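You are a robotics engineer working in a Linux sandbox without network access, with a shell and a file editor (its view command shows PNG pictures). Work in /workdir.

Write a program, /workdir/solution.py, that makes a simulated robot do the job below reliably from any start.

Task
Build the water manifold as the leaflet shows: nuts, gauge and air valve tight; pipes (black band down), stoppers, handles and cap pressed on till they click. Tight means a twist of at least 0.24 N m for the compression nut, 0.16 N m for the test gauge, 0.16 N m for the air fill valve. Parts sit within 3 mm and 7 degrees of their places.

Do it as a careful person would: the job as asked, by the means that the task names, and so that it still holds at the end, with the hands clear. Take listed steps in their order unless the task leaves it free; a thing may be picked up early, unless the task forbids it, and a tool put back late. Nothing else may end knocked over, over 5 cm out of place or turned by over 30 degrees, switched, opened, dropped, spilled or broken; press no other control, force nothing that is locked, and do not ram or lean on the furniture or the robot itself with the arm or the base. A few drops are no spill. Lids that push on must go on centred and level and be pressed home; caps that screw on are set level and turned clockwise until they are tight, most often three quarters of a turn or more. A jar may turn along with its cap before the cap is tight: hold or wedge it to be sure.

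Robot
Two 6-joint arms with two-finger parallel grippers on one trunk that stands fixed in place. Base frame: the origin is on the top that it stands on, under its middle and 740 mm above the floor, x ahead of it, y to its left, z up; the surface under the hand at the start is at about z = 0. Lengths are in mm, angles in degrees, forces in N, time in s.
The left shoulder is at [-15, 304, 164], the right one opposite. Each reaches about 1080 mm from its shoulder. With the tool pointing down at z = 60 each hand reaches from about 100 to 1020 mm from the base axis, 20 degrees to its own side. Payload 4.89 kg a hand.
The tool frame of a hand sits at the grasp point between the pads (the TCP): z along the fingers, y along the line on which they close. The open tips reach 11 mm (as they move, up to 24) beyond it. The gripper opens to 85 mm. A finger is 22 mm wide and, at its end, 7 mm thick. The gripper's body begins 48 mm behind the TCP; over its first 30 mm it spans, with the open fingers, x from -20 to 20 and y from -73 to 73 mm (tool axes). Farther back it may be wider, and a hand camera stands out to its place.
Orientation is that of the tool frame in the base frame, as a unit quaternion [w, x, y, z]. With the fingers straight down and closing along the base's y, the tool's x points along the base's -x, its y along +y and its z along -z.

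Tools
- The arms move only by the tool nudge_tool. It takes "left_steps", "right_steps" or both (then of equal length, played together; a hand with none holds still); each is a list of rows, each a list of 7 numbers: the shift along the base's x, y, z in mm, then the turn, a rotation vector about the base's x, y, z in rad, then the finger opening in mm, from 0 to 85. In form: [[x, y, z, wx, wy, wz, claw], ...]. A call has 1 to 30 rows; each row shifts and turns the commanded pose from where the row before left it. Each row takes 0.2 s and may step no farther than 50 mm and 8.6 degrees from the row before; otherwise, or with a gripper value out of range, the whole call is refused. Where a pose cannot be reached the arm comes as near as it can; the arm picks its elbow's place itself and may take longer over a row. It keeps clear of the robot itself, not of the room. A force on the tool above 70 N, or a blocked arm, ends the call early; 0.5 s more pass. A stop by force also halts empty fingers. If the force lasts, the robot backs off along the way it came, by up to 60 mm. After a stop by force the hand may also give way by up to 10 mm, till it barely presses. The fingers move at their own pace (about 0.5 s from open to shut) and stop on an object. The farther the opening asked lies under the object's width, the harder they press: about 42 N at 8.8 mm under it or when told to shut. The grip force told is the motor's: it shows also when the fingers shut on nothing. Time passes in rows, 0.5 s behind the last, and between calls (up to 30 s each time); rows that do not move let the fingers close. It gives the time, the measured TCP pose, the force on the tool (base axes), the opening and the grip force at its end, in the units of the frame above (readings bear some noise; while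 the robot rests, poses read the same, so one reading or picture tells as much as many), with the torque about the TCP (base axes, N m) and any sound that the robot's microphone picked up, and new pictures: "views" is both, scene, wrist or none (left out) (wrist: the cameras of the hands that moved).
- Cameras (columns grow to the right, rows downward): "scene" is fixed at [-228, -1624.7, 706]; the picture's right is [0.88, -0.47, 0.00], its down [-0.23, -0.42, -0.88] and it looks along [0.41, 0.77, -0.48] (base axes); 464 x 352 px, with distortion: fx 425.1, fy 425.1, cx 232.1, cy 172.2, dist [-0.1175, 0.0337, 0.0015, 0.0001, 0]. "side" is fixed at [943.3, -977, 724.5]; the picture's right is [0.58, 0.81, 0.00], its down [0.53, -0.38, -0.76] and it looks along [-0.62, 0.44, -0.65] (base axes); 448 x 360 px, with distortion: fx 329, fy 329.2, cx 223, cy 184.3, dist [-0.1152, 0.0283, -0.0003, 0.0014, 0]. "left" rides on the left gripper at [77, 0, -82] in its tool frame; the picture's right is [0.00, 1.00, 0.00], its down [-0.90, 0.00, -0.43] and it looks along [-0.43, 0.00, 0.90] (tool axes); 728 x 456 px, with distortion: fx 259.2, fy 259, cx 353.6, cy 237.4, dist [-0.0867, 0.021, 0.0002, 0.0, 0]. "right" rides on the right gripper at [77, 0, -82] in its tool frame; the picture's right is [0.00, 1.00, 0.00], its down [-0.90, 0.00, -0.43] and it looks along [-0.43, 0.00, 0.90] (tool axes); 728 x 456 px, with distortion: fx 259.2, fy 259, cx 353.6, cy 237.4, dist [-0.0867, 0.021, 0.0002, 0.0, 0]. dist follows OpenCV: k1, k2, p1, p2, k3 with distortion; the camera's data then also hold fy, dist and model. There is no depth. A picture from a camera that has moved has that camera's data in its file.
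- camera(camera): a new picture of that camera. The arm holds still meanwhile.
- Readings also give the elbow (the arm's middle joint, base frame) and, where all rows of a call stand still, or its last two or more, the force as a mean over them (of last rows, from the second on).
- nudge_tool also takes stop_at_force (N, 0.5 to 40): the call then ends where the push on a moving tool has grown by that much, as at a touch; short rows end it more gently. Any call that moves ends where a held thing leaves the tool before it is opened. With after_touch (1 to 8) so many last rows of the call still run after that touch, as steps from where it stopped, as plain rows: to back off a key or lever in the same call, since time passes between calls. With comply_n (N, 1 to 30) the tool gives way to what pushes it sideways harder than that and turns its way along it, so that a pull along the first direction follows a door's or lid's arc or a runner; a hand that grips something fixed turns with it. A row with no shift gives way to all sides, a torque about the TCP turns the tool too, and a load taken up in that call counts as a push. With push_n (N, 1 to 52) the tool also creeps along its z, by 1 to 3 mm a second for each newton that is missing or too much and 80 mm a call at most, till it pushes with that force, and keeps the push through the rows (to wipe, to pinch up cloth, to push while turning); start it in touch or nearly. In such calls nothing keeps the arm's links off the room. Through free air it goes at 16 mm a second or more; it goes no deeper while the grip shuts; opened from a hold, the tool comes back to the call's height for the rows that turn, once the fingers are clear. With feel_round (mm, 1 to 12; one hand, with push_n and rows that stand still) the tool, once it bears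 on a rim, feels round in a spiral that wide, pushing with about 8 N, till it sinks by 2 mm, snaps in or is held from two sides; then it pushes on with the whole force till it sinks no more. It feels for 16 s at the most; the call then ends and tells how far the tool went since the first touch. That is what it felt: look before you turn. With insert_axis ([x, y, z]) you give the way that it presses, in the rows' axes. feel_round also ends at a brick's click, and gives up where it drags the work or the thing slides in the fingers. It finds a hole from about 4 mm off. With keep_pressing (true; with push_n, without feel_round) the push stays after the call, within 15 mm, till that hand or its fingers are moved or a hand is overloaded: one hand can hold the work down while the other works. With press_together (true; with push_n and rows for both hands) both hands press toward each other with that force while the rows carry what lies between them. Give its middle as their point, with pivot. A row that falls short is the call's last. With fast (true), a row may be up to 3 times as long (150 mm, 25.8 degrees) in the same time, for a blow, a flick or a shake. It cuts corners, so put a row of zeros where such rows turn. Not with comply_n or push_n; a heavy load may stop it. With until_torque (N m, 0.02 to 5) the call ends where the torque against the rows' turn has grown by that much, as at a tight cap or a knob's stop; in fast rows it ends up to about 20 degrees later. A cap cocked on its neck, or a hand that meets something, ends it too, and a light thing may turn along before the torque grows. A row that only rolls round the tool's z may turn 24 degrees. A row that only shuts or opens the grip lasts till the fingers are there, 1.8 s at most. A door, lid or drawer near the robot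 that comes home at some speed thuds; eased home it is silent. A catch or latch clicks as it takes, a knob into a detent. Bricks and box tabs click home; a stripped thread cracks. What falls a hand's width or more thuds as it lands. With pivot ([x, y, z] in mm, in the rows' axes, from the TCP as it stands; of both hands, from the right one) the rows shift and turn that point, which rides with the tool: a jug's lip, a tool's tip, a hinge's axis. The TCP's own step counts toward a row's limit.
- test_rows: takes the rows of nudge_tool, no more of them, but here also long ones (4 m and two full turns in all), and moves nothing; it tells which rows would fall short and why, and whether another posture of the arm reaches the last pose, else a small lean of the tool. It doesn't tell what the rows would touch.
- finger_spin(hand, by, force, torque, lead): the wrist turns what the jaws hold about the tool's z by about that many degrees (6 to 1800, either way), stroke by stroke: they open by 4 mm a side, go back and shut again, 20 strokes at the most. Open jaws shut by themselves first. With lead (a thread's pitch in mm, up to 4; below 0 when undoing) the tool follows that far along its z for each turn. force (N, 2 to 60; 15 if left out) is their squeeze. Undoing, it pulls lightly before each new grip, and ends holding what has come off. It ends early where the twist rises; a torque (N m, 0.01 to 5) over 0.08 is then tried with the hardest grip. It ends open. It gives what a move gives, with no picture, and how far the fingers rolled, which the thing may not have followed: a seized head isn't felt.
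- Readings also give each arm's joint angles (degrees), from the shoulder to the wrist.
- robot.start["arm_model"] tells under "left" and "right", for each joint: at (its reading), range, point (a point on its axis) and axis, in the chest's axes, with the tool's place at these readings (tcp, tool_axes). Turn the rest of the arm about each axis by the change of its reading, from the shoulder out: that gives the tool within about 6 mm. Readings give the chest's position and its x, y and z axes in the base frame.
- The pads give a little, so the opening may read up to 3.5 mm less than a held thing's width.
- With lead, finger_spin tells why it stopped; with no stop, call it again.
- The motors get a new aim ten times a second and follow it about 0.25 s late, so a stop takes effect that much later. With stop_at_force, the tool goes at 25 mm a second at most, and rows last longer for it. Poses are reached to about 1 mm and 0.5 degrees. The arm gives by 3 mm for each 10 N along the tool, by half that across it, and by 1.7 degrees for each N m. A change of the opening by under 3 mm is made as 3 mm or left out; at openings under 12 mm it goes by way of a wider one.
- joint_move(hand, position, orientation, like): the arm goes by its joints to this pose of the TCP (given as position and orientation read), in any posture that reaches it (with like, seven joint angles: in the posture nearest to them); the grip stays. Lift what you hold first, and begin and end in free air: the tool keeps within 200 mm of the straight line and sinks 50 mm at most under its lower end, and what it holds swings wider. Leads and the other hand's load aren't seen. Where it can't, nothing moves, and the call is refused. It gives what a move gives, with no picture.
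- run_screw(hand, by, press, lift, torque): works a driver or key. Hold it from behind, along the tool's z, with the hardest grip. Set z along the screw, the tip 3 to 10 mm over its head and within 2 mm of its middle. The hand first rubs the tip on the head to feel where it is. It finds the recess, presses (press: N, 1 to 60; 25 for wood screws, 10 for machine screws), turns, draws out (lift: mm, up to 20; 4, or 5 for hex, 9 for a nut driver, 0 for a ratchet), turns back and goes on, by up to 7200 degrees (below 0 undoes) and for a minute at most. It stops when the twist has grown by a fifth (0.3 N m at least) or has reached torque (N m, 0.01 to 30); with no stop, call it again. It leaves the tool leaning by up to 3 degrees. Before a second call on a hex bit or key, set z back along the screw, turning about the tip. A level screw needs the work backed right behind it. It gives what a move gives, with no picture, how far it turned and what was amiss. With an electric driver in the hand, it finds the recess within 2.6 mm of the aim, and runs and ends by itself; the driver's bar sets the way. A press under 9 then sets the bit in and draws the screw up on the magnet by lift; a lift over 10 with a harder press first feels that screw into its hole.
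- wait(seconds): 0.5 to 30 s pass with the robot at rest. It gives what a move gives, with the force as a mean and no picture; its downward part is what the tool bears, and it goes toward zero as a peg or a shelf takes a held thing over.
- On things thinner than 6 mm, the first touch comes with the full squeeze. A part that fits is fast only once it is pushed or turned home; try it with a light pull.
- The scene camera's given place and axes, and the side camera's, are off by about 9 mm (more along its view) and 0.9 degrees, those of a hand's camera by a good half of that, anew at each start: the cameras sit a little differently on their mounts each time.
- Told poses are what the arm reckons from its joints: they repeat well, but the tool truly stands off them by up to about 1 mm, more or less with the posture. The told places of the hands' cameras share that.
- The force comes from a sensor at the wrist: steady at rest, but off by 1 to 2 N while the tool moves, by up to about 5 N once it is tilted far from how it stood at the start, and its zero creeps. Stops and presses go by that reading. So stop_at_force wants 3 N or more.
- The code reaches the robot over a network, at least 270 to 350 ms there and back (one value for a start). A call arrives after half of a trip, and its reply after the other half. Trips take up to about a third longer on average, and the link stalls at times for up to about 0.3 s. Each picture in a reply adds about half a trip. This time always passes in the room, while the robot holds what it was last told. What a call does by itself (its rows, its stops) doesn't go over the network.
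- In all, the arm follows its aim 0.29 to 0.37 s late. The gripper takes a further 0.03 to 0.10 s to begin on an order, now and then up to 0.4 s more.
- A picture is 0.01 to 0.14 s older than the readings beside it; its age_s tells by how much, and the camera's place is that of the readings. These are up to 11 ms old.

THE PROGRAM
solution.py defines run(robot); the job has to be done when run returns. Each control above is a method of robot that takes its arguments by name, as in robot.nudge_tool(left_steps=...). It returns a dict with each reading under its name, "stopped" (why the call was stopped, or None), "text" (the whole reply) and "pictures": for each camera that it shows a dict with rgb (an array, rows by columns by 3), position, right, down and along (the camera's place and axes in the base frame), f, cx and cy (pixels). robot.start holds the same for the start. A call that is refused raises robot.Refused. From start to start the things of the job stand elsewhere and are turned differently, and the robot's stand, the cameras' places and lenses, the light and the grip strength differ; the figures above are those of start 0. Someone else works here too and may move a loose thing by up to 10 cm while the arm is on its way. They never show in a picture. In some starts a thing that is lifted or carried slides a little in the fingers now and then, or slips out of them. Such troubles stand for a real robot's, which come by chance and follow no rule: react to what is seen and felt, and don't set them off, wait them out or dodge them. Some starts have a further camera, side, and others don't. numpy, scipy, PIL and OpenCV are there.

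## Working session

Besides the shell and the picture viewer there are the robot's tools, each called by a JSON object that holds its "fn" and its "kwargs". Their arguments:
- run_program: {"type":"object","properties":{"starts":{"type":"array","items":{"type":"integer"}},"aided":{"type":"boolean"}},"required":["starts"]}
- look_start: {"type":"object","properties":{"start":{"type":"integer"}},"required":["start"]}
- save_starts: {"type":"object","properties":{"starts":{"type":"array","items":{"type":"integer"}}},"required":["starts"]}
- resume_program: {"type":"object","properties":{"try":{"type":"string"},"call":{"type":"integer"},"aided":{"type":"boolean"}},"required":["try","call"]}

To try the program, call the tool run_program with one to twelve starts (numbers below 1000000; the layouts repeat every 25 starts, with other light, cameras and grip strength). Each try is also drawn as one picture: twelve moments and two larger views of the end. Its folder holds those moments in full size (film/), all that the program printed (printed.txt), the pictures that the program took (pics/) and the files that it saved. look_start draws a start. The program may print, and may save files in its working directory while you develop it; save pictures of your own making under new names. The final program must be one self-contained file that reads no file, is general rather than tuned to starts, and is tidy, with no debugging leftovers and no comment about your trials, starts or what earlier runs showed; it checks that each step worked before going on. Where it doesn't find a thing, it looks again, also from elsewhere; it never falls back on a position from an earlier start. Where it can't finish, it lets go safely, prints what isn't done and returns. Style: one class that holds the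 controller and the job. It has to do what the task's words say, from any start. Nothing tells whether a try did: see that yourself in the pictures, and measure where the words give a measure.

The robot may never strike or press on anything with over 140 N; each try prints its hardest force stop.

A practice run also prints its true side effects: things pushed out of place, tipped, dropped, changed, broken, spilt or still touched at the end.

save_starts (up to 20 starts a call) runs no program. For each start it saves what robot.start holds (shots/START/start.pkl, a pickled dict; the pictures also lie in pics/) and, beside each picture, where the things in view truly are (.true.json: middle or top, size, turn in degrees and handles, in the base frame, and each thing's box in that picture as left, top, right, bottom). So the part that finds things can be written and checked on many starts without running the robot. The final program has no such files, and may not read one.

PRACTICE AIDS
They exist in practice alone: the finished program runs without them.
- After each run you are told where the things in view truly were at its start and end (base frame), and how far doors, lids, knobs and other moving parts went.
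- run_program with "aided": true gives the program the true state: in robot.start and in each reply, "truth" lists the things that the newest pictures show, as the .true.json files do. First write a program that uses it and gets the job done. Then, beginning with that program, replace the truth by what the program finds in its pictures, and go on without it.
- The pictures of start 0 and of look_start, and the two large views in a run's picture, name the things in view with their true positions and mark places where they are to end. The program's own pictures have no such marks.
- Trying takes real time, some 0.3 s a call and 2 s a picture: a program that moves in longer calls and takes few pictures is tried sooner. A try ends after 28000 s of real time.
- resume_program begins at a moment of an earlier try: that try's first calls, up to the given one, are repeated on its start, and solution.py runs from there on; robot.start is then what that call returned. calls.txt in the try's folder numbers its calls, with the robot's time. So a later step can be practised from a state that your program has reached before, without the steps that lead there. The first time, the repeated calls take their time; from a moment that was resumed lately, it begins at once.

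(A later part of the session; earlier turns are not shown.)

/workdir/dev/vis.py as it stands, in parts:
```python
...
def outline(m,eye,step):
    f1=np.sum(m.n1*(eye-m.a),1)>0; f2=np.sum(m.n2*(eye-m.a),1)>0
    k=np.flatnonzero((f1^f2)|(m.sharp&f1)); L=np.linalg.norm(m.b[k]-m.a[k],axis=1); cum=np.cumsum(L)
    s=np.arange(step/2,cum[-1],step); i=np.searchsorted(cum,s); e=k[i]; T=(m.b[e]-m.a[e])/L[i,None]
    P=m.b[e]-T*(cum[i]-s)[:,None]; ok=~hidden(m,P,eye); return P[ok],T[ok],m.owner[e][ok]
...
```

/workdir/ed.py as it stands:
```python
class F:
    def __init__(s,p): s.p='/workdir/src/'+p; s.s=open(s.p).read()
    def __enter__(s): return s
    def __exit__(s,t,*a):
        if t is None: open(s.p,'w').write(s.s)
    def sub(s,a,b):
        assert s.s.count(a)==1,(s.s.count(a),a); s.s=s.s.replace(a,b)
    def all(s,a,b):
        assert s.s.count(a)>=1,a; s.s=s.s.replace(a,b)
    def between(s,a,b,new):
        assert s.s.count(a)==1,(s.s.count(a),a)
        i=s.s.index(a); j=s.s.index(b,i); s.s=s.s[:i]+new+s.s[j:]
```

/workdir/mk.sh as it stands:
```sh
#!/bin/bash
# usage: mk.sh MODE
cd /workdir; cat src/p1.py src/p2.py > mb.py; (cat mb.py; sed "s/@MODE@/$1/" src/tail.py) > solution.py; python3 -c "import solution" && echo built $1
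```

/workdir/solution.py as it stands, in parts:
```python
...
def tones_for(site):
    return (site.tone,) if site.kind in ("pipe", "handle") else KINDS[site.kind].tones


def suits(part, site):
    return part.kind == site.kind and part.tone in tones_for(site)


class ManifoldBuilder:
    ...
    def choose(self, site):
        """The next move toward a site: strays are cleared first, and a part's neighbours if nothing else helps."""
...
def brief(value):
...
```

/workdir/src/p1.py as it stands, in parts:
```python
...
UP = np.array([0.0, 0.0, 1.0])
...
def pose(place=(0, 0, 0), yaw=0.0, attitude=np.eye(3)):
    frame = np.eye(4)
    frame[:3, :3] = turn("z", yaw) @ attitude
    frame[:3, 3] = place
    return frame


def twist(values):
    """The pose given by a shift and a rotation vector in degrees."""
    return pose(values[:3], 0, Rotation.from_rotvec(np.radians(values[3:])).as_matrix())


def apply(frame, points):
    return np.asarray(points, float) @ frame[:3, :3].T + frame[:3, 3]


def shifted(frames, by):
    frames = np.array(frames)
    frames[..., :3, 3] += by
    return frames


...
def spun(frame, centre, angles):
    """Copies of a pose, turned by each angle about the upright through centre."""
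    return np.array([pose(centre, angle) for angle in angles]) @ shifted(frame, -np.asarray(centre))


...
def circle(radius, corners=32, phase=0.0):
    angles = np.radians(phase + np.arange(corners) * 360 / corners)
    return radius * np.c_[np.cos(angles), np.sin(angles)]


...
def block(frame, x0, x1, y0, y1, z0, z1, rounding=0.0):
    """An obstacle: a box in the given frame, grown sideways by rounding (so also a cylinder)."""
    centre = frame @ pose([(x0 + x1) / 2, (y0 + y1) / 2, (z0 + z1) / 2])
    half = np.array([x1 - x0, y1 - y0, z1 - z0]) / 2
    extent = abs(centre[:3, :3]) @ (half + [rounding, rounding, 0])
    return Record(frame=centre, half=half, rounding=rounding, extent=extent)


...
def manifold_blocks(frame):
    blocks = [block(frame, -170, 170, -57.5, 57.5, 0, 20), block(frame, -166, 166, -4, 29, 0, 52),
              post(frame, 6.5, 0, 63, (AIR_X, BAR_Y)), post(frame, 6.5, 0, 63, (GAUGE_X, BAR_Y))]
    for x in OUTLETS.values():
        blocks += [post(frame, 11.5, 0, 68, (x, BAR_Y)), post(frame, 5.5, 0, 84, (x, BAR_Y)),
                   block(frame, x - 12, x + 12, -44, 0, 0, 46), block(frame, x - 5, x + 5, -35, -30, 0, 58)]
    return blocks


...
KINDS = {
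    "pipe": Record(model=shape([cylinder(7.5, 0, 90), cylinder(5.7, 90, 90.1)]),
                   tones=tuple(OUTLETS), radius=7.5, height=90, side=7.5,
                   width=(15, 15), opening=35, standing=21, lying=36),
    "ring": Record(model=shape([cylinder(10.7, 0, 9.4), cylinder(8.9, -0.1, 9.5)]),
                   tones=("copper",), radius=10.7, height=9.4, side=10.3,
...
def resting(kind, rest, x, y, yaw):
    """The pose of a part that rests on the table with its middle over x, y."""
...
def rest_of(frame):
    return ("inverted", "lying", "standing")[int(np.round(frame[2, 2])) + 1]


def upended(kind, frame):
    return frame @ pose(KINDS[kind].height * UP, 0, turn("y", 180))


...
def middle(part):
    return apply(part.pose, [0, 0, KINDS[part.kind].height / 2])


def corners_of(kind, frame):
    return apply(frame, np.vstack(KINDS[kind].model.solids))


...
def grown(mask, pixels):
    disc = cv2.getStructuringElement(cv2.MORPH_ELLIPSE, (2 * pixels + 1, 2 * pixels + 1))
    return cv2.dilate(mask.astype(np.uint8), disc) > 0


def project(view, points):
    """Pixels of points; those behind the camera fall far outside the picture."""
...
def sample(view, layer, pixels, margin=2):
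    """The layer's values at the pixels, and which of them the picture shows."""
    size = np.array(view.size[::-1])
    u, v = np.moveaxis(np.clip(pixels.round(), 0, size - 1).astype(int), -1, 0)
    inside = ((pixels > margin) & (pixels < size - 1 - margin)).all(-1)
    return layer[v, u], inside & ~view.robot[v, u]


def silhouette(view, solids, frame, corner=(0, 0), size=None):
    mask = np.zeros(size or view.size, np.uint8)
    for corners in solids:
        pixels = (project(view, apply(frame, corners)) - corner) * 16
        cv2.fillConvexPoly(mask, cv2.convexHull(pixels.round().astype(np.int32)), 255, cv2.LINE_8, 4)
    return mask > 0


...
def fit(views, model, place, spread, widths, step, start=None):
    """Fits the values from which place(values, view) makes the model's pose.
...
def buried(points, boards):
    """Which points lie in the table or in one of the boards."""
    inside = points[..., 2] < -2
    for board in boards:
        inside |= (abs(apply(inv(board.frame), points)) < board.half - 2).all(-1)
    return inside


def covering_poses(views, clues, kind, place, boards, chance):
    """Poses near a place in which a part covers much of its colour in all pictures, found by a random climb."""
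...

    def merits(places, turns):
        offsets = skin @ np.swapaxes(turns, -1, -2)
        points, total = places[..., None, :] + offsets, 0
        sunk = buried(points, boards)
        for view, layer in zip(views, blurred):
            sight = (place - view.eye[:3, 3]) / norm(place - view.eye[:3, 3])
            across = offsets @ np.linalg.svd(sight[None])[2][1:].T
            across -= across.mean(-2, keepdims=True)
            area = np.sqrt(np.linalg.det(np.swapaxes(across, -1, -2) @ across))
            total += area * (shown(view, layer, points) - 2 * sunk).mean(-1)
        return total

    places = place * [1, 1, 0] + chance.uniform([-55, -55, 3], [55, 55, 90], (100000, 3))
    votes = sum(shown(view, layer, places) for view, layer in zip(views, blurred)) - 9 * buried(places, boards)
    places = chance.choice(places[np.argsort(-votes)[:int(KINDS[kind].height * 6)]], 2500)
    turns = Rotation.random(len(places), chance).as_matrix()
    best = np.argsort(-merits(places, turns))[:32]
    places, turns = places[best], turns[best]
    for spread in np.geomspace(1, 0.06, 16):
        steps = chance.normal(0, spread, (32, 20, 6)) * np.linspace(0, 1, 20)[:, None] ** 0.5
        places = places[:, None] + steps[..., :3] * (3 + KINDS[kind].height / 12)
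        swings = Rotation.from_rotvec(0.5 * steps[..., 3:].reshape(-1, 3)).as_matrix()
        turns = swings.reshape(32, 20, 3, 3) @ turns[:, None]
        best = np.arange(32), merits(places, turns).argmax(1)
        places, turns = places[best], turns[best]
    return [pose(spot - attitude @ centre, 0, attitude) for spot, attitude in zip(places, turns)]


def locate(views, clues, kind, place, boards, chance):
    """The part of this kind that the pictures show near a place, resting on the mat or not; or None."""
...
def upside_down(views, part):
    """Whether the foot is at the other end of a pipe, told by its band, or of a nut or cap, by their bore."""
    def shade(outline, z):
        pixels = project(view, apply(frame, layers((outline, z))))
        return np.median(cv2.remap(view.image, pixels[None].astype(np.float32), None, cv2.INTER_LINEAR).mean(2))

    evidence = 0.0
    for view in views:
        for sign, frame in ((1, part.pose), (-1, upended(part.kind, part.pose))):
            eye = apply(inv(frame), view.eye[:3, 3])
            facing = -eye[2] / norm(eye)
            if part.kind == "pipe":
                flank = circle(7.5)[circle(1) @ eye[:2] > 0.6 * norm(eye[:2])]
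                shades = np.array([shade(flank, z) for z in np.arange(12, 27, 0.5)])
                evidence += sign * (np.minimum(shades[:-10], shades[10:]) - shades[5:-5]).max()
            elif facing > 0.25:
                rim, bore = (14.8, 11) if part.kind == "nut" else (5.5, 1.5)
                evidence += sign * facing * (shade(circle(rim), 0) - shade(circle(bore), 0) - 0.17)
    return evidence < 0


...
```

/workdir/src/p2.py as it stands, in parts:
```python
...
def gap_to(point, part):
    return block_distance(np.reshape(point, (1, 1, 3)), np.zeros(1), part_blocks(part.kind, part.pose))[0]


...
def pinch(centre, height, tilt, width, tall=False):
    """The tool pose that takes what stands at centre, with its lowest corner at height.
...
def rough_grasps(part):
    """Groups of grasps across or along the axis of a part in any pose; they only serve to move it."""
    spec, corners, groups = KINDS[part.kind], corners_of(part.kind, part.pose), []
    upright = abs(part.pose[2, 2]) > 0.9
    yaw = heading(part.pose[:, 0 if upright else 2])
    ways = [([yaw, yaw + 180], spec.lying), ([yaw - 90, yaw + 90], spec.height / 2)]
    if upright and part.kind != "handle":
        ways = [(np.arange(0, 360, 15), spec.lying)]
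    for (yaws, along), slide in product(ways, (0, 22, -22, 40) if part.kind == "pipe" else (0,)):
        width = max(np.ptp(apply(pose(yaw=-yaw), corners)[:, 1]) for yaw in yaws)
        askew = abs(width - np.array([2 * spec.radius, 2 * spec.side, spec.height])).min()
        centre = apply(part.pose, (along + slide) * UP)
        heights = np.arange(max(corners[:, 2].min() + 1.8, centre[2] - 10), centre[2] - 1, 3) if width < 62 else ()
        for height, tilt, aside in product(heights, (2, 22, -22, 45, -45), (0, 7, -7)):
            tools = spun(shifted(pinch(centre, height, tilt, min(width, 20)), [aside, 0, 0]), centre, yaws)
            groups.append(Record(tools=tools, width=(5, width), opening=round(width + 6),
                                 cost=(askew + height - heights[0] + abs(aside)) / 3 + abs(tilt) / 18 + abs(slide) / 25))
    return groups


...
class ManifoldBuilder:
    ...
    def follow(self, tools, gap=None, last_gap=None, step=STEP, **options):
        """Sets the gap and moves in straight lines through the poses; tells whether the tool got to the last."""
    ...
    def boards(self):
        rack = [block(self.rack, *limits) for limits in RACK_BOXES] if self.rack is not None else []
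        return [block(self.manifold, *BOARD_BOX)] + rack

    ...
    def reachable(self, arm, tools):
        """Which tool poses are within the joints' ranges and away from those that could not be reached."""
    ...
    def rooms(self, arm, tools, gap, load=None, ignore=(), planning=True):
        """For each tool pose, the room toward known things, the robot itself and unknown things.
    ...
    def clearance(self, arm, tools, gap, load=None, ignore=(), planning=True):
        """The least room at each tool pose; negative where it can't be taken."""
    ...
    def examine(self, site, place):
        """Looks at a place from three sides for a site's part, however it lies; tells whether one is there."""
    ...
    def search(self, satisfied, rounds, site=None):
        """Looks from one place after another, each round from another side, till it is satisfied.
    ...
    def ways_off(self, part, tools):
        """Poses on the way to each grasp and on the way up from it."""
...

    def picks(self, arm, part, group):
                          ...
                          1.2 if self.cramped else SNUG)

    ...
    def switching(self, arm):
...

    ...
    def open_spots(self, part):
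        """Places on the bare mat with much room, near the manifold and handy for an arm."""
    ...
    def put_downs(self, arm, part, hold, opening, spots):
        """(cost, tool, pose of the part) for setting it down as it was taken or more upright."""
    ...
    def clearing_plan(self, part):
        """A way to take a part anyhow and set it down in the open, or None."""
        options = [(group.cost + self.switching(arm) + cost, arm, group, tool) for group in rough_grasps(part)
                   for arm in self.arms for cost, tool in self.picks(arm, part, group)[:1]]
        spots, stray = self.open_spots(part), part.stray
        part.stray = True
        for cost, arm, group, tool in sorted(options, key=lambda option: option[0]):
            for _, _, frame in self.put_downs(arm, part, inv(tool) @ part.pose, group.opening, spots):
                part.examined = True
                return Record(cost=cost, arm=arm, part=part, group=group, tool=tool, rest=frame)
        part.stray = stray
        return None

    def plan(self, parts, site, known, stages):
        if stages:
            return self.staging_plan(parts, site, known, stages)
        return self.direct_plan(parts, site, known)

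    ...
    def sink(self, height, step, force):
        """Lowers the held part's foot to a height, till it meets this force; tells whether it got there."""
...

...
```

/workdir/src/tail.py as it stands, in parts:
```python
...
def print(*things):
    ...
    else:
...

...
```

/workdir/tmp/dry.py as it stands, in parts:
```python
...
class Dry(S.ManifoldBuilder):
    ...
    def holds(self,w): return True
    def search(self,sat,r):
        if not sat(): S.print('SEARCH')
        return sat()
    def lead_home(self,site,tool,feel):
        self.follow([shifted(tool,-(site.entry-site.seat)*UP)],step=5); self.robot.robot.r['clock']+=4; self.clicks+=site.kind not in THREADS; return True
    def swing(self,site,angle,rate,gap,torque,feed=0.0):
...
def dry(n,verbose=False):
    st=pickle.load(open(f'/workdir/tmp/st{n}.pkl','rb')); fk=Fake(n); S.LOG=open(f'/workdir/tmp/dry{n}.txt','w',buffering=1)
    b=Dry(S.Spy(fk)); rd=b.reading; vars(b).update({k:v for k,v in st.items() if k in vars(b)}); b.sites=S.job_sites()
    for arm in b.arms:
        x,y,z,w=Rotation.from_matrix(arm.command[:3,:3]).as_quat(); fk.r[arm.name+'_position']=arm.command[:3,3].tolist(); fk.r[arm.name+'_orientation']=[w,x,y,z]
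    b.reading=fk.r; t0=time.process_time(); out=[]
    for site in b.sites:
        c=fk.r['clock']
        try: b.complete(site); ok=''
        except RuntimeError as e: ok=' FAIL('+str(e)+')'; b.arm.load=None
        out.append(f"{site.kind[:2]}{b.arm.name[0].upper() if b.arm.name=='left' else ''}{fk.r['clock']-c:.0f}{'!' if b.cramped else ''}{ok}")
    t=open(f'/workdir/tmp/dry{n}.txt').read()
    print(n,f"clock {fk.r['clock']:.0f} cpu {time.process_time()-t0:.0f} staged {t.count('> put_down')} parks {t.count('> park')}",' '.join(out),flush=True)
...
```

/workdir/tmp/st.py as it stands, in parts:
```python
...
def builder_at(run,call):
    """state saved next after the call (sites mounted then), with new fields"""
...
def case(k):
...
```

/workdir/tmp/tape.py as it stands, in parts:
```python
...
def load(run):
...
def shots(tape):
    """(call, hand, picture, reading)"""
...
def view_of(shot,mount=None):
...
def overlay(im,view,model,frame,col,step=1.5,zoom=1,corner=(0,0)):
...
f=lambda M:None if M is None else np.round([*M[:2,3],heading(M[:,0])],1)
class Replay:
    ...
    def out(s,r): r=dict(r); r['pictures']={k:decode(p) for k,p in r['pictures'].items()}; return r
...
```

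```bash
cd /workdir/tmp; export OMP_NUM_THREADS=1; cat > dbg.py <<'EOF'
from st import *
k=int(sys.argv[1]); b,site,c,views,rows=case(k)
clues=[b.clues(v,site) for v in views]; spec=KINDS[site.kind]; centre=pose(spec.height/2*UP)
def cover(frame):
    gain = area = 0
    for view, layer in zip(views, clues):
        drawn = silhouette(view, spec.model.solids, frame)
        gain += layer[drawn & ~view.robot].sum() - (layer[grown(drawn, 3) & ~drawn] > 0).sum()
        area += (drawn & ~view.robot).sum()
    return gain / max(area, 100)
G=sorted(covering_poses(views,clues,site.kind,c+[8,-8,0],b.boards(),b.chance),key=cover,reverse=True)
T=resting('stopper','inverted',243.2,-172.9,0); T=shifted(T,18.2*UP)
ims=[]
for g in [T]+G[:32:4]:
    m=g@centre
    values,q=fit(views,spec.model,lambda t,_:m@twist(t)@inv(centre),(2,2,2,8,8,8),(4,3,2,1.5,1.2),1.2)
    fr=m@twist(values)@inv(centre)
    print(m[:3,3].round(1),m[:3,2].round(2),round(cover(g),2),'->',(fr@centre)[:3,3].round(1),fr[:3,2].round(2),round(q,2),round(cover(fr),2),buried(corners_of(site.kind,fr),b.boards()).mean())
for v,l in zip(views,clues):
    h=20; x0,y0=project(v,c).astype(int)-h; im=cv2.resize(np.dstack([((l[y0:y0+2*h,x0:x0+2*h]+1)*100).astype(np.uint8)]*3),(240,240),interpolation=0); overlay(im,v,spec.model,T,(0,0,255),0.5,6,(x0,y0)); ims.append(im)
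    im=cv2.resize(v.bgr[y0:y0+2*h,x0:x0+2*h],(240,240),interpolation=0); overlay(im,v,spec.model,T,(255,255,0),0.5,6,(x0,y0)); ims.append(im)
cv2.imwrite('b.png',np.hstack(ims))
EOF
python3 dbg.py 10
```

```text
[ 243.2 -172.9   31.7] [ 0. -0. -1.] 0.68 -> [ 243.1 -172.9   33. ] [-0.02 -0.03 -1.  ] 0.77 0.67 0.0
[ 245.4 -175.2   29.8] [ 0.5  -0.84  0.18] 0.3 -> [ 245.1 -175.5   29.9] [ 0.53 -0.83  0.18] 0.35 0.29 0.0
[ 244.9 -175.9   30.2] [ 0.62 -0.79 -0.01] 0.26 -> [ 244.5 -175.9   32.8] [ 0.66 -0.75  0.01] 0.4 0.28 0.0
[ 245.9 -175.1   29.6] [ 0.68 -0.71 -0.17] 0.26 -> [ 244.8 -175.2   32.5] [ 0.69 -0.72 -0.1 ] 0.42 0.29 0.0
[ 245.9 -175.7   30.2] [ 0.58 -0.81 -0.02] 0.25 -> [ 245.5 -175.8   32.1] [ 0.52 -0.86 -0.  ] 0.34 0.25 0.0
[ 242.7 -176.5   31.7] [-0.23 -0.97 -0.04] 0.22 -> [ 242.9 -176.7   29.4] [-0.2  -0.97 -0.15] 0.4 0.24 0.0
[ 242.4 -176.9   30.4] [-0.24 -0.96  0.12] 0.21 -> [ 242.  -176.4   31.7] [-0.36 -0.92  0.16] 0.33 0.22 0.0
[ 242.5 -176.9   29.1] [-0.22 -0.97 -0.06] 0.21 -> [ 243.4 -176.5   27.4] [-0.21 -0.97 -0.14] 0.4 0.24 0.025
[ 242.2 -176.9   30. ] [-0.24 -0.96  0.17] 0.2 -> [ 242.3 -175.6   30.8] [-0.36 -0.9   0.26] 0.37 0.25 0.0
```

View /workdir/tmp/b.png

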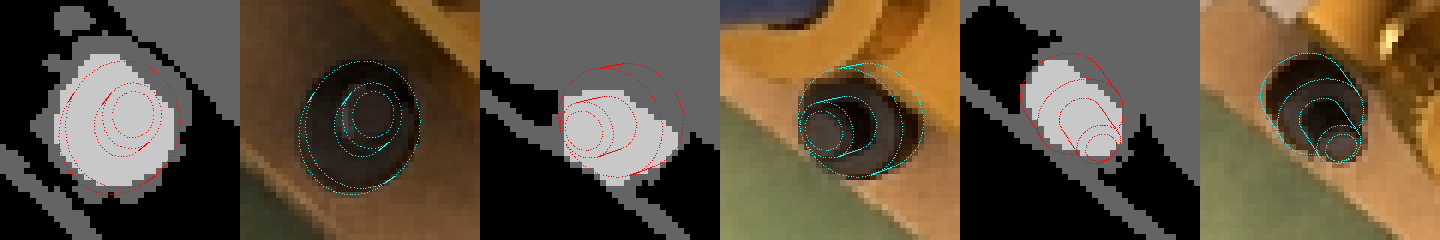

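```bash
cd /workdir; python3 - <<'EOF'
from ed import F
with F('p1.py') as f:
    f.sub('''    def merits(places, turns):
        offsets''','''    def merits(places, turns, greed):
        """greed is the weight that is given to a large outline."""
        offsets''')
    f.sub('''            area = np.sqrt(np.linalg.det(np.swapaxes(across, -1, -2) @ across))
''','''            area = np.linalg.det(np.swapaxes(across, -1, -2) @ across) ** (greed / 2)
''')
    f.sub('''    best = np.argsort(-merits(places, turns))[:32]
''','''    best = np.concatenate([np.argsort(-merits(places, turns, greed))[:16] for greed in (0, 1)])
''')
    f.sub('merits(places, turns).argmax(1)','merits(places, turns, np.linspace(0, 1, 32)[:, None]).argmax(1)')
EOF
./mk.sh full; cd tmp; export OMP_NUM_THREADS=1; python3 rep.py 0 1 2 3 4 5 6 > r1.out & python3 rep.py 7 8 9 10 11 12 > r2.out; wait; cat r1.out r2.out
```

```text
built full
0 blue pipe 1mm/-101/-0.0/1.16 1mm/-101/-0.0/1.08 1mm/-101/-0.0/1.09 6mm/-103/-0.2/1.03 1mm/-101/-0.0/1.13 1mm/-101/-0.0/1.07 2mm/-101/-0.0/1.18
1 white handle 1mm/4/0.0/0.93 1mm/4/0.0/0.93 1mm/4/0.0/0.93 None None None 1mm/5/0.0/0.99
2 white nut 1mm/79/0.0/0.99 1mm/79/0.0/1.00 1mm/79/0.0/1.00 1mm/79/0.0/0.85 1mm/78/0.0/0.84 1mm/79/0.0/0.94 1mm/79/0.0/0.85
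3 white stopper 1mm/128/0.0/1.05 1mm/128/0.0/1.05 1mm/128/0.0/1.05 1mm/128/0.1/1.03 1mm/126/-0.0/1.03 1mm/128/0.0/1.03 1mm/127/0.0/1.00
4 red handle 2mm/-70/-0.3/1.04 2mm/-70/-0.3/1.04 2mm/-70/-0.3/1.04 2mm/-70/-0.3/0.79 1mm/-71/-0.3/1.06 0mm/-70/-0.3/0.78 1mm/-71/-0.3/0.97
5 red pipe 2mm/-4/0.0/1.18 2mm/-4/0.0/1.17 2mm/-4/0.0/1.18 2mm/-4/0.0/1.05 9mm/12/-0.3/0.84 2mm/-4/0.0/1.13 2mm/-4/0.0/1.11
6 white stopper 1mm/9/0.8/0.81 1mm/6/0.9/0.87 1mm/11/0.8/0.83 0mm/11/0.8/0.77 0mm/11/0.8/0.74 None None
7 white pipe 1mm/-159/1.0/0.77 1mm/-168/1.0/0.76 2mm/-142/1.0/0.81 1mm/172/1.0/0.82 3mm/73/1.0/0.75 1mm/-163/1.0/0.85 2mm/8/-1.0/0.87
8 blue pipe 1mm/62/0.0/1.22 1mm/62/0.0/1.21 1mm/62/0.0/1.21 1mm/62/-0.0/1.14 1mm/62/0.0/1.12 1mm/62/-0.0/1.24 1mm/62/-0.0/1.24
9 white pipe 1mm/169/-0.0/1.22 1mm/169/0.0/1.23 1mm/169/-0.0/1.22 1mm/169/0.0/1.24 1mm/169/-0.0/1.13 1mm/169/0.0/1.21 1mm/169/-0.0/1.20
10 white stopper 1mm/-119/-1.0/1.01 1mm/-128/-1.0/1.02 1mm/-124/-1.0/1.01 1mm/-116/-1.0/0.81 3mm/-154/-1.0/0.87 1mm/-115/-1.0/1.02 None
11 red pipe 1mm/-40/-0.0/1.24 1mm/-40/-0.0/1.24 1mm/-40/-0.0/1.24 1mm/-41/-0.0/1.22 1mm/-40/-0.0/1.21 1mm/-41/0.0/1.16 1mm/-40/0.0/1.01
12 valve 18mm/51/0.0/1.03 18mm/51/0.0/1.02 18mm/51/0.0/1.02 None 18mm/51/0.0/1.05 17mm/54/0.0/1.05 18mm/51/0.0/1.05
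```

```bash
cd /workdir/tmp; export OMP_NUM_THREADS=1; python3 - <<'EOF'
from st import *
ims=[]
for k in (0,5,7,8,9,11,2):
    b,site,c,views,rows=case(k); clues=[b.clues(v,site) for v in views]
    p=locate(views,clues,site.kind,c,b.boards(),b.chance)
    if upside_down(views,p): p.pose=upended(p.kind,p.pose)
    v=views[-1]; h=int(259/norm(v.eye[:3,3]-c)*62); x0,y0=np.clip(project(v,c).astype(int)-h,0,[728-2*h,456-2*h]); z=100/h
    im=cv2.resize(v.bgr[y0:y0+2*h,x0:x0+2*h],(200,200),interpolation=cv2.INTER_CUBIC)
    cv2.circle(im,tuple(((project(v,p.pose[:3,3])-[x0,y0])*z).astype(int)),5,(0,255,255),-1); ims.append(im)
cv2.imwrite('b.png',np.hstack(ims))
# standing nuts and caps must not be upside down, and must be when the pose is upended
for run in ('229','231','235','236','238','239','240'):
    run='013_start'+run; b=builder_at(run,0); V=[view_of(s,b.arms[0].mount) for s in shots(load(run))[:10] if s[1]=='right']; out=[]
    for p in b.loose:
        if p.kind in('nut','cap','pipe'):
            ok=[v for v in V if sample(v,v.mat,project(v,middle(p)),20)[1]]; ok.sort(key=lambda v:norm(v.eye[:3,3]-middle(p))); ok=ok[:3]
            out.append(f"{p.kind}:{int(upside_down(ok,p))}@{norm(ok[0].eye[:3,3]-middle(p)):.0f}")
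    print(run,*out)
EOF
```

```text
013_start229 pipe:0@321 pipe:0@317 pipe:0@321 cap:0@279 nut:0@287 nut:0@386 nut:0@428
013_start231 pipe:0@312 pipe:1@318 pipe:0@319 nut:0@279 cap:0@378 nut:0@399 nut:0@317
013_start235 pipe:0@348 pipe:1@349 pipe:1@357 cap:0@377 nut:0@369 nut:0@324 nut:0@330
013_start236 pipe:0@192 pipe:0@325 pipe:0@328 cap:0@372 nut:0@249 nut:0@367 nut:0@369
013_start238 pipe:0@190 pipe:0@213 pipe:1@324 nut:0@279 nut:0@387 nut:0@365 cap:0@362
013_start239 pipe:0@193 pipe:0@216 pipe:0@337 nut:0@363 nut:0@398 cap:0@424 nut:0@275
013_start240 pipe:0@197 pipe:0@326 pipe:1@338 nut:0@356 nut:0@339 cap:0@240 nut:0@399
```

View /workdir/tmp/b.png

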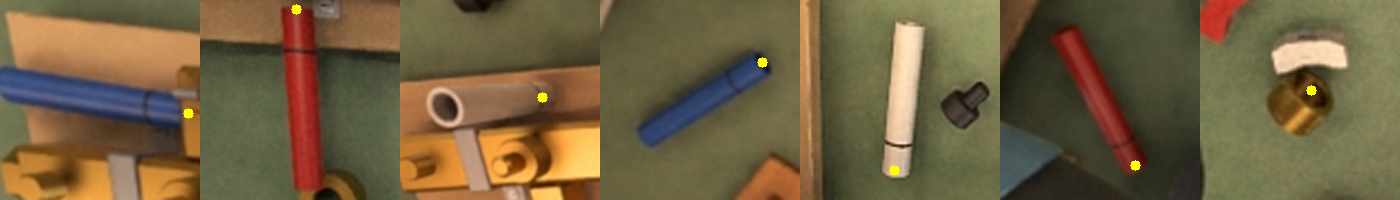

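```bash
cd /workdir; python3 - <<'EOF'
from ed import F
with F('p1.py') as f:
    f.sub('''    evidence = 0.0
''','''    evidence = 0.6 * part.pose[2, 2] * (part.kind == "pipe")
''')
EOF
./mk.sh full; cd tmp; export OMP_NUM_THREADS=1; cat > cp.py <<'EOF'
from st import *
import solution as S
for k in map(int,sys.argv[1:]):
    b,site,c,views,rows=case(k); site=[s for s in b.sites if s.name==site.name][0]; clues=[b.clues(v,site) for v in views]
    p=locate(views,clues,site.kind,c,b.boards(),b.chance)
    if site.kind in('pipe','nut','cap') and upside_down(views,p): p.pose=upended(p.kind,p.pose)
    p.tone,p.range,p.sure,p.examined=tones_for(site)[0],100.,True,True
    b.loose=[o for o in b.loose if not (mb.suits(o,site))]+[p]; b.arm.load=None; site.part=None
    out=[]
    for b.cramped in range(3):
        t=time.process_time(); stray=p.stray; plan=b.choose(site); out.append(f'c{b.cramped} {time.process_time()-t:.0f}s '+(S.brief(plan) if plan else 'None'))
        if plan: break
    print(k,site.name,'stray' if stray else rest_of(p.pose),*out,sep=' | ',flush=True)
EOF
python3 cp.py 0 1 2 3 4 5 6 > r1.out 2>&1 & python3 cp.py 7 8 9 10 11 12 > r2.out 2>&1; wait; cat r1.out r2.out
```

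```text
built full
0 | blue pipe | stray | c0 1s None | c1 1s None | c2 2s None
1 | white handle | lying | c0 1s None | c1 1s None | c2 2s None
2 | white nut | lying | c0 1s plan right direct=True cost=8.0 w=(31.3, 34) brass nut lying [ 389.8 -330.1] dir 79 r100 s1.00 EX tool [392.9 -314.5 28.4] yaw 79 tilt 55
3 | white stopper | stray | c0 1s plan right direct=False cost=3.8 w=(5, np.float64(27.618683694939236)) black stopper lying [439.5 183. ] dir 128 r100 s1.06 EX STRAY z18.1 up0.05 tool [439.5 183.0 34.7] yaw 38 tilt 2 rest [134.6 82.3 9.4 yaw 12.6] lying
4 | red handle | stray | c0 2s plan right direct=False cost=12.4 w=(5, np.float64(28.231922045682296)) red handle lying [354.8  -8.5] dir -70 r100 s1.04 EX STRAY z19.1 up-0.32 tool [370.3 -2.8 37.2] yaw 20 tilt 45 rest [126.9 103.6 23.7 yaw 34.0] lying
5 | red pipe | stray | c0 4s plan right direct=False cost=1.5 w=(5, np.float64(14.997942410964463)) red pipe lying [370.7  -8.3] dir -4 r100 s1.17 EX STRAY z26.9 up0.03 tool [383.6 -9.3 45.1] yaw -4 tilt 2 rest [572.5 196.0 7.5 yaw -150.0] lying
6 | white stopper | stray | c0 2s plan right direct=False cost=5.2 w=(5, np.float64(20.1941663140027)) black stopper standing [450.1  34.2] dir 88 r100 s0.86 EX STRAY z12.0 up0.87 tool [446.4 33.8 33.0] yaw 6 tilt 2 rest [540.0 -270.0 0.0 yaw 60.1] standing
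7 | white pipe | stray | c0 14s plan right direct=False cost=2.5 w=(5, np.float64(15.944234459425559)) white pipe standing [359.3 -14.5] dir 136 r100 s0.76 EX STRAY z66.3 up1.00 tool [359.0 -14.7 112.3] yaw 0 tilt 2 rest [130.0 -124.7 0.1 yaw 136.1] standing
8 | blue pipe | lying | c0 1s plan right direct=True cost=7.9 w=(15, 15) blue pipe lying [450.7 120.7] dir 62 r100 s1.21 EX tool [449.1 117.7 28.3] yaw 62 tilt 35
9 | white pipe | lying | c0 1s plan right direct=False cost=8.1 w=(15, 15) white pipe lying [150.4 -94.6] dir 169 r100 s1.22 EX tool [158.9 -96.3 28.2] yaw -191 tilt 12 rest [345.0 -45.0 7.5 yaw 90.0] lying
Traceback (most recent call last):
  File "/workdir/tmp/cp.py", line 4, in <module>
    b,site,c,views,rows=case(k); site=[s for s in b.sites if s.name==site.name][0]; clues=[b.clues(v,site) for v in views]
                                      ~~~~~~~~~~~~~~~~~~~~~~~~~~~~~~~~~~~~~~~~~^^^
IndexError: list index out of range
```

```bash
cd /workdir/tmp; export OMP_NUM_THREADS=1; sed -i 's/site=\[s for s in b.sites if s.name==site.name\]\[0\]/site=([s for s in b.sites if s.name==site.name]+[site])[0]; b.sites=b.sites+[site]*(not any(s is site for s in b.sites))/' cp.py; python3 cp.py 10 11 12 > r2.out 2>&1 & python3 - <<'EOF'
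from st import *
for k in (0,1):
    b,site,c,views,rows=case(k); clues=[b.clues(v,site) for v in views]
    p=locate(views,clues,site.kind,c,b.boards(),b.chance); p.tone=site.tone
    b.loose=[o for o in b.loose if not (mb.suits(o,site))]+[p]; b.cramped=2
    print(k,'manifold',f(b.manifold),'local',apply(inv(b.manifold),middle(p)).round(1),(inv(b.manifold)@p.pose)[:3,2].round(2),(inv(b.manifold)@p.pose)[:3,0].round(2))
    res=[]
    for g in rough_grasps(p):
        for arm in b.arms:
            ok=b.reachable(arm,g.tools)
            if ok.any():
                r=b.rooms(arm,g.tools[ok],g.opening,ignore=[p]); j=r.min(1).argmax()
                way=b.clearance(arm,b.ways_off(p,g.tools[ok][j]),g.opening,ignore=[p]).min()
                res.append((round(r[j].min(),1),r[j].round(1),round(way,1),arm.name,g.opening,(inv(b.manifold)@g.tools[ok][j])[:3,3].round(0),round(np.degrees(np.arctan2(g.tools[0][2,0],-g.tools[0][2,2])))))
    res.sort(key=lambda r:-r[0])
    for r in res[:6]: print(r)
EOF
wait; cat r2.out
```

```text
0 manifold [ 303.1 -490.8  -98.2] local [125.6 -25.   27.2] [ 1.   -0.05 -0.01] [0.05 0.8  0.6 ]
(np.float64(-1.5), array([ -1.5,  86. , 189.5]), np.float64(-1.5), 'right', 21, array([164., -27.,  46.]), 2)
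(np.float64(-1.5), array([ -1.5,  86. , 155.9]), np.float64(-1.2), 'right', 21, array([173., -27.,  46.]), 45)
(np.float64(-1.5), array([ -1.5,  86. , 155.9]), np.float64(-99.0), 'right', 21, array([173., -27.,  46.]), -45)
(np.float64(-1.5), array([ -1.5,  86. , 191. ]), np.float64(-1.5), 'right', 21, array([164., -27.,  49.]), 2)
(np.float64(-1.5), array([ -1.5,  86. , 157.4]), np.float64(-1.2), 'right', 21, array([173., -27.,  49.]), 45)
(np.float64(-1.5), array([ -1.5,  86. , 157.4]), np.float64(-99.0), 'right', 21, array([173., -27.,  49.]), -45)
1 manifold [283.4  -5.5 -89. ] local [ 13.5 -68.1   7. ] [-0.06  1.    0.  ] [-1.   -0.06  0.  ]
(np.float64(1.0), array([  1. ,  86. , 205.2]), np.float64(0.8), 'right', 48, array([ 14., -71.,  30.]), 2)
(np.float64(1.0), array([  1. ,  86. , 205.2]), np.float64(0.8), 'left', 48, array([ 14., -71.,  30.]), 2)
(np.float64(0.7), array([  0.7,  86. , 205.2]), np.float64(0.8), 'right', 48, array([ 14., -71.,  27.]), 2)
(np.float64(0.7), array([  0.7,  86. , 205.2]), np.float64(0.8), 'left', 48, array([ 14., -71.,  27.]), 2)
(np.float64(-0.9), array([-0.9,  7.5, 53.1]), np.float64(-29.4), 'right', 48, array([ 14., -80.,  30.]), 45)
(np.float64(-2.9), array([-2.9,  7.5, 53.1]), np.float64(-29.4), 'right', 48, array([ 14., -80.,  30.]), -45)
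10 | white stopper | stray | c0 2s None | c1 2s plan right direct=False cost=9.4 w=(5, np.float64(20.71515470594123)) black stopper inverted [ 243.1 -172.9] dir -36 r100 s1.01 EX STRAY z33.0 up-1.00 tool [247.3 -157.2 49.0] yaw 75 tilt 45 rest [377.3 -40.5 10.1 yaw -109.4] lying
11 | red pipe | lying | c0 1s None | c1 1s None | c2 2s plan right direct=False cost=8.8 w=(5, np.float64(15.000000000000028)) red pipe lying [ 194.6 -444. ] dir -40 r100 s1.24 EX STRAY z7.5 up-0.00 tool [214.3 -460.8 28.8] yaw -40 tilt 22 rest [417.5 -644.0 7.5 yaw 150.0] lying
12 | valve | lying | c0 2s None | c1 2s None | c2 3s None
```

```bash
cd /workdir; python3 - <<'EOF'
from ed import F
with F('p1.py') as f:
    f.sub('''    blocks = [block(frame, -170, 170, -57.5, 57.5, 0, 20), block(frame, -166, 166, -4, 29, 0, 52),
''','''    blocks = [block(frame, -170, 170, -57.5, 57.5, 0, 20), block(frame, -153, 153, -4, 29, 0, 52),
              block(frame, -166, 166, 1, 24, 0, 46),
''')
with F('p2.py') as f:
    f.sub("(2, 22, -22, 45, -45), (0, 7, -7)):","(2, 22, -22, 45, -45), (0, 5, -5, 9, -9)):")
EOF
./mk.sh full; cd tmp; export OMP_NUM_THREADS=1; python3 cp.py 0 1 > r2.out 2>&1 & python3 - <<'EOF'
from st import *
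for k in (12,):
    b,site,c,views,rows=case(k); clues=[b.clues(v,site) for v in views]
    p=locate(views,clues,site.kind,c,b.boards(),b.chance); p.tone=site.tone
    b.loose=[o for o in b.loose if not (o.kind=='valve')]+[p]; b.cramped=2
    print(k,'rack',f(b.rack),'local',apply(inv(b.rack),middle(p)).round(1),(inv(b.rack)@p.pose)[:3,2].round(2),'man',f(b.manifold),apply(inv(b.manifold),middle(p)).round(1),[(o.kind,round(gap_to(middle(o),p))) for o in b.loose], 'easel',f(b.easel))
    res=[]
    for g in rough_grasps(p):
        for arm in b.arms:
            ok=b.reachable(arm,g.tools)
            if ok.any():
                r=b.rooms(arm,g.tools[ok],g.opening,ignore=[p]); j=r.min(1).argmax()
                way=b.clearance(arm,b.ways_off(p,g.tools[ok][j]),g.opening,ignore=[p]).min()
                res.append((round(r[j].min(),1),r[j].round(1),round(way,1),arm.name,g.opening,(inv(b.rack)@g.tools[ok][j])[:3,3].round(0),round(np.degrees(np.arctan2(g.tools[0][2,0],-g.tools[0][2,2])))))
    res.sort(key=lambda r:-r[0])
    for r in res[:6]: print(r)
    v=views[0]; h=70; x0,y0=np.clip(project(v,c).astype(int)-h,0,[728-2*h,456-2*h]); cv2.imwrite('b.png',cv2.resize(v.bgr[y0:y0+2*h,x0:x0+2*h],(420,420),interpolation=cv2.INTER_CUBIC))
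EOF
wait; cat r2.out
```

```text
built full
12 rack [379.  189.   89.6] local [-79.1  14.5  11.7] [ 0.78 -0.62  0.  ] man [276.9 -88.1 -95.1] [-205.    69.2   11.7] [('cap', 30), ('gauge', 30), ('ring', 30), ('stopper', 30), ('valve', -4)] easel [525.  -85.   -1.5]
(np.float64(0.2), array([  0.2,  86. , 136. ]), np.float64(1.5), 'left', 29, array([-77.,  13.,  33.]), 2)
(np.float64(0.1), array([1.000e-01, 8.600e+01, 1.903e+02]), np.float64(0.8), 'left', 29, array([-82.,  17.,  35.]), 22)
(np.float64(0.1), array([1.000e-01, 8.600e+01, 1.858e+02]), np.float64(1.0), 'left', 29, array([-79.,  14.,  35.]), 22)
(np.float64(0.1), array([1.00e-01, 8.60e+01, 2.51e+02]), np.float64(0.8), 'right', 29, array([-82.,  17.,  35.]), -22)
(np.float64(0.1), array([1.000e-01, 8.600e+01, 1.903e+02]), np.float64(0.8), 'left', 29, array([-82.,  17.,  35.]), -22)
(np.float64(0.1), array([1.00e-01, 8.60e+01, 2.46e+02]), np.float64(1.0), 'right', 29, array([-79.,  14.,  35.]), -22)
0 | blue pipe | stray | c0 2s plan right direct=False cost=9.0 w=(5, np.float64(14.974108286132605)) blue pipe lying [ 260.5 -611.6] dir -101 r100 s1.02 EX STRAY z27.2 up-0.01 tool [253.0 -650.9 48.9] yaw 79 tilt 2 rest [482.3 -589.6 7.5 yaw -70.0] lying
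1 | white handle | lying | c0 1s None | c1 1s None | c2 3s plan right direct=False cost=6.7 w=(5, np.float64(42.000000000000014)) white handle lying [215.5 -20.2] dir 5 r100 s0.94 EX STRAY z7.0 up0.00 tool [210.8 -20.6 26.7] yaw 5 tilt 2 rest [430.3 -65.0 7.0 yaw 90.0] lying
```

View /workdir/tmp/b.png

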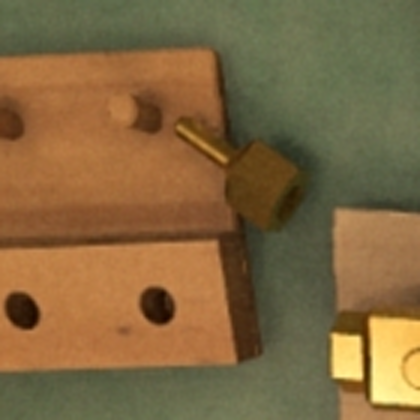

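```bash
cd /workdir; python3 - <<'EOF'
from ed import F
with F('p2.py') as f:
    f.sub('''        heights = np.arange(max(corners[:, 2].min() + 1.8, centre[2] - 10), centre[2] - 1, 3) if width < 62 else ()
        for height, tilt, aside in product(heights, (2, 22, -22, 45, -45), (0, 5, -5, 9, -9)):
            tools = spun(shifted(pinch(centre, height, tilt, min(width, 20)), [aside, 0, 0]), centre, yaws)
            groups.append(Record(tools=tools, width=(5, width), opening=round(width + 6),
                                 cost=(askew + height - heights[0] + abs(aside)) / 3 + abs(tilt) / 18 + abs(slide) / 25))
''','''        lowest = max(corners[:, 2].min() + 1.8, centre[2] - 10)
        heights = np.linspace(lowest, max(lowest, centre[2] - 1.7), 3) if width < 62 else ()
        for height, tilt, aside in product(heights, (2, 22, -22, 45, -45), (0, 5, -5, 9, -9)):
            tools = spun(shifted(pinch(centre, height, tilt, min(width, 20)), [aside, 0, 0]), centre, yaws)
            cost = (askew + height - lowest + abs(aside)) / 3 + abs(tilt) / 18 + abs(slide) / 25
            groups.append(Record(tools=tools, width=(5, width), opening=round(width + 6), cost=cost))
''')
    f.sub('''        ways = [(np.arange(0, 360, 15), spec.lying)]
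''','''        ways = [(np.arange(0, 360, 30), spec.lying)]
''')
s=open('tmp/dry.py').read()
s=s.replace("def search(self,sat,r):","def search(self,sat,r,site=None):")
s=s.replace("""def lead_home(self,site,tool,feel):
        self.follow([shifted(tool,-(site.entry-site.seat)*UP)],step=5);""","""def examine(self,site,place): S.print('EXAMINE'); return True
    def lead_home(self,site,feel):
        self.sink(site.seat,5,8);""")
s=s.replace("    b.reading=fk.r;","""    for p in b.loose:
        for k,v in dict(sure=True,examined=False,stray=False).items(): vars(p).setdefault(k,v)
    b.reading=fk.r;""")
open('tmp/dry.py','w').write(s)
EOF
./mk.sh full; cd tmp; export OMP_NUM_THREADS=1; python3 cp.py 12 7; python3 dry.py 0 1 2 3 4 5 6 7 8 9 10 11 12 > d1.out 2>&1 & python3 dry.py 13 14 15 16 17 18 19 20 21 22 23 24 > d2.out 2>&1; wait; cat d1.out d2.out
```

```text
built full
12 | valve | lying | c0 2s None | c1 2s None | c2 4s plan right direct=False cost=10.8 w=(5, np.float64(23.036275740666156)) brass valve lying [364. 110.] dir 51 r100 s1.03 EX STRAY z11.7 up0.00 tool [364.3 110.4 36.9] yaw 51 tilt -22 rest [409.2 -131.7 13.3 yaw 50.0] lying
7 | white pipe | stray | c0 15s plan right direct=False cost=2.5 w=(5, np.float64(15.907182457993486)) white pipe standing [359.3 -14.5] dir 136 r100 s0.76 EX STRAY z66.3 up1.00 tool [359.0 -14.7 112.3] yaw 0 tilt 2 rest [130.0 -124.7 0.1 yaw 136.1] standing
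Still running in the background as job /tmp/bash_jobs.1000/c698364b4358 (pid 8090).
```

```bash
cd /workdir/tmp; cat d1.out d2.out
```

```text
0 clock 1194 cpu 343 staged 7 parks 0 pi25 pi23 pi24 ri23 ri24 ri25 nu193 nu143 nu129 st26 st42 st43 ha57 ha48! ha46 va165 ca29 ga126
1 clock 1157 cpu 35 staged 6 parks 0 pi24 pi23 pi23 ri24 ri24 ri25 nu193 nu129 nu133 st57 st44 st43 ha40 ha50 ha26 va150 ca20 ga129
2 clock 1106 cpu 86 staged 4 parks 0 pi23 pi23 pi25 ri24 ri24 ri24 nu193 nu129 nu146 st24 st24 st24 ha43 ha49 ha60 va129 ca20 ga125
3 clock 1135 cpu 85 staged 4 parks 0 pi24 pi23 pi24 ri24 ri25 ri26 nu184 nu128 nu156 st26 st25 st24 ha30 ha46 ha70 va147 ca20 ga133
4 clock 1235 cpu 108 staged 9 parks 0 pi24 pi23 pi24 ri25 ri25 ri25 nu193 nu141 nu129 st41 st49 st46 ha72 ha65 ha65 va136 ca21 ga130
5 clock 1184 cpu 34 staged 5 parks 0 pi24 pi23 pi24 ri26 ri26 ri24 nu196 nu133 nu147 st24 st26 st44 ha49 ha47 ha60 va145 ca20 ga146
6 clock 1140 cpu 37 staged 5 parks 0 pi24 pi23 pi24 ri23 ri24 ri25 nu193 nu130 nu128 st51 st42 st47 ha48 ha27 ha28 va155 ca20 ga129
7 clock 1159 cpu 33 staged 4 parks 0 pi25 pi24 pi25 ri24 ri28 ri24 nu196 nu133 nu148 st24 st26 st49 ha46 ha50 ha26 va154 ca20 ga138
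8 clock 1194 cpu 32 staged 4 parks 2 pi24 pi23 pi24 ri26 ri26 ri25 nu194 nu131 nu145 st24 st26 st43 ha45 haL94 ha41 va148 ca19 ga136
9 clock 1098 cpu 24 staged 3 parks 0 pi25 pi24 pi24 ri24 ri24 ri25 nu192 nu131 nu130 st24 st24 st49 ha26 ha46 ha45 va134 ca23 ga127
10 clock 1128 cpu 27 staged 5 parks 0 pi23 pi23 pi24 ri24 ri24 ri25 nu193 nu127 nu136 st24 st24 st45 ha45 ha49 ha43 va148 ca20 ga130
11 clock 1141 cpu 28 staged 6 parks 0 pi24 pi23 pi24 ri23 ri24 ri25 nu194 nu130 nu138 st40 st41 st41 ha50 ha43 ha44 va132 ca20 ga125
12 clock 1133 cpu 91 staged 4 parks 0 pi23 pi23 pi24 ri23 ri24 ri27 nu196 nu131 nu138 st24 st23 st44 ha27 ha28 ha67 va160 ca20 ga130
13 clock 1234 cpu 90 staged 8 parks 1 pi23 pi23 pi24 ri26 ri26 ri25 nu193 nu129 nu136 st24 st46 st48 ha43 haL106 haL62 vaL149 caL25 gaL127
14 clock 1154 cpu 37 staged 4 parks 1 pi24 pi23 pi24 ri24 ri23 ri25 nu192 nu130 nu132 st24 st24 st46 ha42 ha27 haL87 vaL152 caL21 gaL133
15 clock 1273 cpu 128 staged 8 parks 2 pi25 pi24 pi24 ri24 ri26 ri26 nu195 nu141 nu129 st24 st27 st44 ha63 haL115 ha78 va153 ca21 ga134
16 clock 1156 cpu 46 staged 7 parks 0 pi23 pi23 pi24 ri25 ri25 ri24 nu193 nu130 nu133 st24 st45 st43 ha47 ha62 ha42 va146 ca20 ga126
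17 clock 1088 cpu 61 staged 4 parks 0 pi26 pi23 pi24 ri23 ri24 ri26 nu193 nu131 nu132 st24 st25 st0 FAIL(no blue stopper is to be found) ha24 ha54 ha63! va147 ca21 ga125
18 clock 1152 cpu 41 staged 4 parks 0 pi24 pi23 pi24 ri25 ri25 ri24 nu196 nu130 nu177 st26 st27 st43 ha42 ha44 ha47 va126 ca22 ga127
19 clock 1146 cpu 32 staged 6 parks 0 pi24 pi23 pi24 ri23 ri24 ri23 nu193 nu130 nu132 st25 st42 st44 ha47 ha43 ha47 va154 ca21 ga126
20 clock 1199 cpu 57 staged 6 parks 1 pi25 pi23 pi25 ri23 ri24 ri25 nu193 nu131 nu136 st25 st46 st42 ha45 ha45 haL107 vaL132 caL23 gaL129
21 clock 1243 cpu 143 staged 5 parks 1 pi24 pi23 pi23 ri24 ri25 ri27 nu195 nu133 nu129 st23 st44 st50 ha49! ha44 ha26 vaL252 caL25 gaL128
22 clock 1140 cpu 28 staged 3 parks 1 pi23 pi22 pi23 ri24 ri24 ri25 nu193 nu134 nu129 st23 st42 st44 haL67 haL46 haL24 vaL139 caL28 gaL129
23 clock 1088 cpu 29 staged 3 parks 0 pi24 pi23 pi24 ri25 ri26 ri25 nu193 nu128 nu134 st23 st24 st41 ha26 ha52! ha44 va131 ca21 ga126
24 clock 1168 cpu 40 staged 7 parks 0 pi24 pi23 pi24 ri23 ri23 ri24 nu194 nu130 nu130 st50 st43 st47 ha44 ha42 ha44 va151 ca23 ga126
```

```bash
cd /workdir; python3 - <<'EOF'
from ed import F
with F('p2.py') as f:
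    f.between('''        options = [(group.cost + self.switching(arm) + cost, arm, group, tool) for group in rough_grasps(part)''','''    def plan(self, parts, site, known, stages):''','''        spots, options = self.open_spots(part), []
        for group in sorted(rough_grasps(part), key=lambda group: group.cost):
            if len(options) < 20:
                options += [(group.cost + self.switching(arm) + cost, arm, group, tool)
                            for arm in self.arms for cost, tool in self.picks(arm, part, group)[:1]]
        stray, part.stray = part.stray, True
        for cost, arm, group, tool in sorted(options, key=lambda option: option[0]):
            for _, _, frame in self.put_downs(arm, part, inv(tool) @ part.pose, group.opening, spots):
                part.examined = part.sure = True
                return Record(cost=cost, arm=arm, part=part, group=group, tool=tool, rest=frame)
        part.stray = stray
        return None

''')
EOF
./mk.sh full; awk 'length>120 {print FILENAME": "FNR": "$0}' src/p1.py src/p2.py; cd tmp; grep -c . ../runs/013_start242/log.txt; grep -n "search\|SKIP" ../runs/013_start242/log.txt | head -20
```

```text
built full
src/p1.py: 678:             options.append((False, *fit_on_table(views, spec.model, frame, (3, 3, 15), widths, 1.2, middle_frame[:3, 3])))
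src/p2.py: 672:         return sum((other.kind, tones_for(other)) == (site.kind, tones_for(site)) for other in self.sites if not other.part)
src/p2.py: 900:                         best = Record(cost=floor + 1200 / sweep, arm=arm, tilt=tilt, centre=centre, sweep=sweep, gap=gap)
src/p2.py: 1078:                    for cost, tool in self.rated(arm, poses(tilt), lambda tools: [shifted(tools, 55 * UP)], 0, beneath)[:1]]
src/p2.py: 1101:         rows = [[0] * 6 + [gap]] * (gap != arm.gap) + [[0, 0, -feed / count, 0, 0, -np.radians(angle) / count, gap]] * count
1166
29:> search(fn, 1)
50:< search = False cpu 2.5
71:> search(fn, 0)
72:< search = True cpu 0.0
109:> search(fn, 0)
110:< search = True cpu 0.0
133:> search(fn, 1)
142:< search = True cpu 2.3
143:> search(fn, 0)
144:< search = True cpu 0.0
194:> search(fn, 0)
195:< search = True cpu 0.0
232:> search(fn, 0)
233:< search = True cpu 0.0
267:> search(fn, 0)
268:< search = True cpu 0.0
302:> search(fn, 0)
303:< search = True cpu 0.0
338:> search(fn, 0)
339:< search = True cpu 0.0
```

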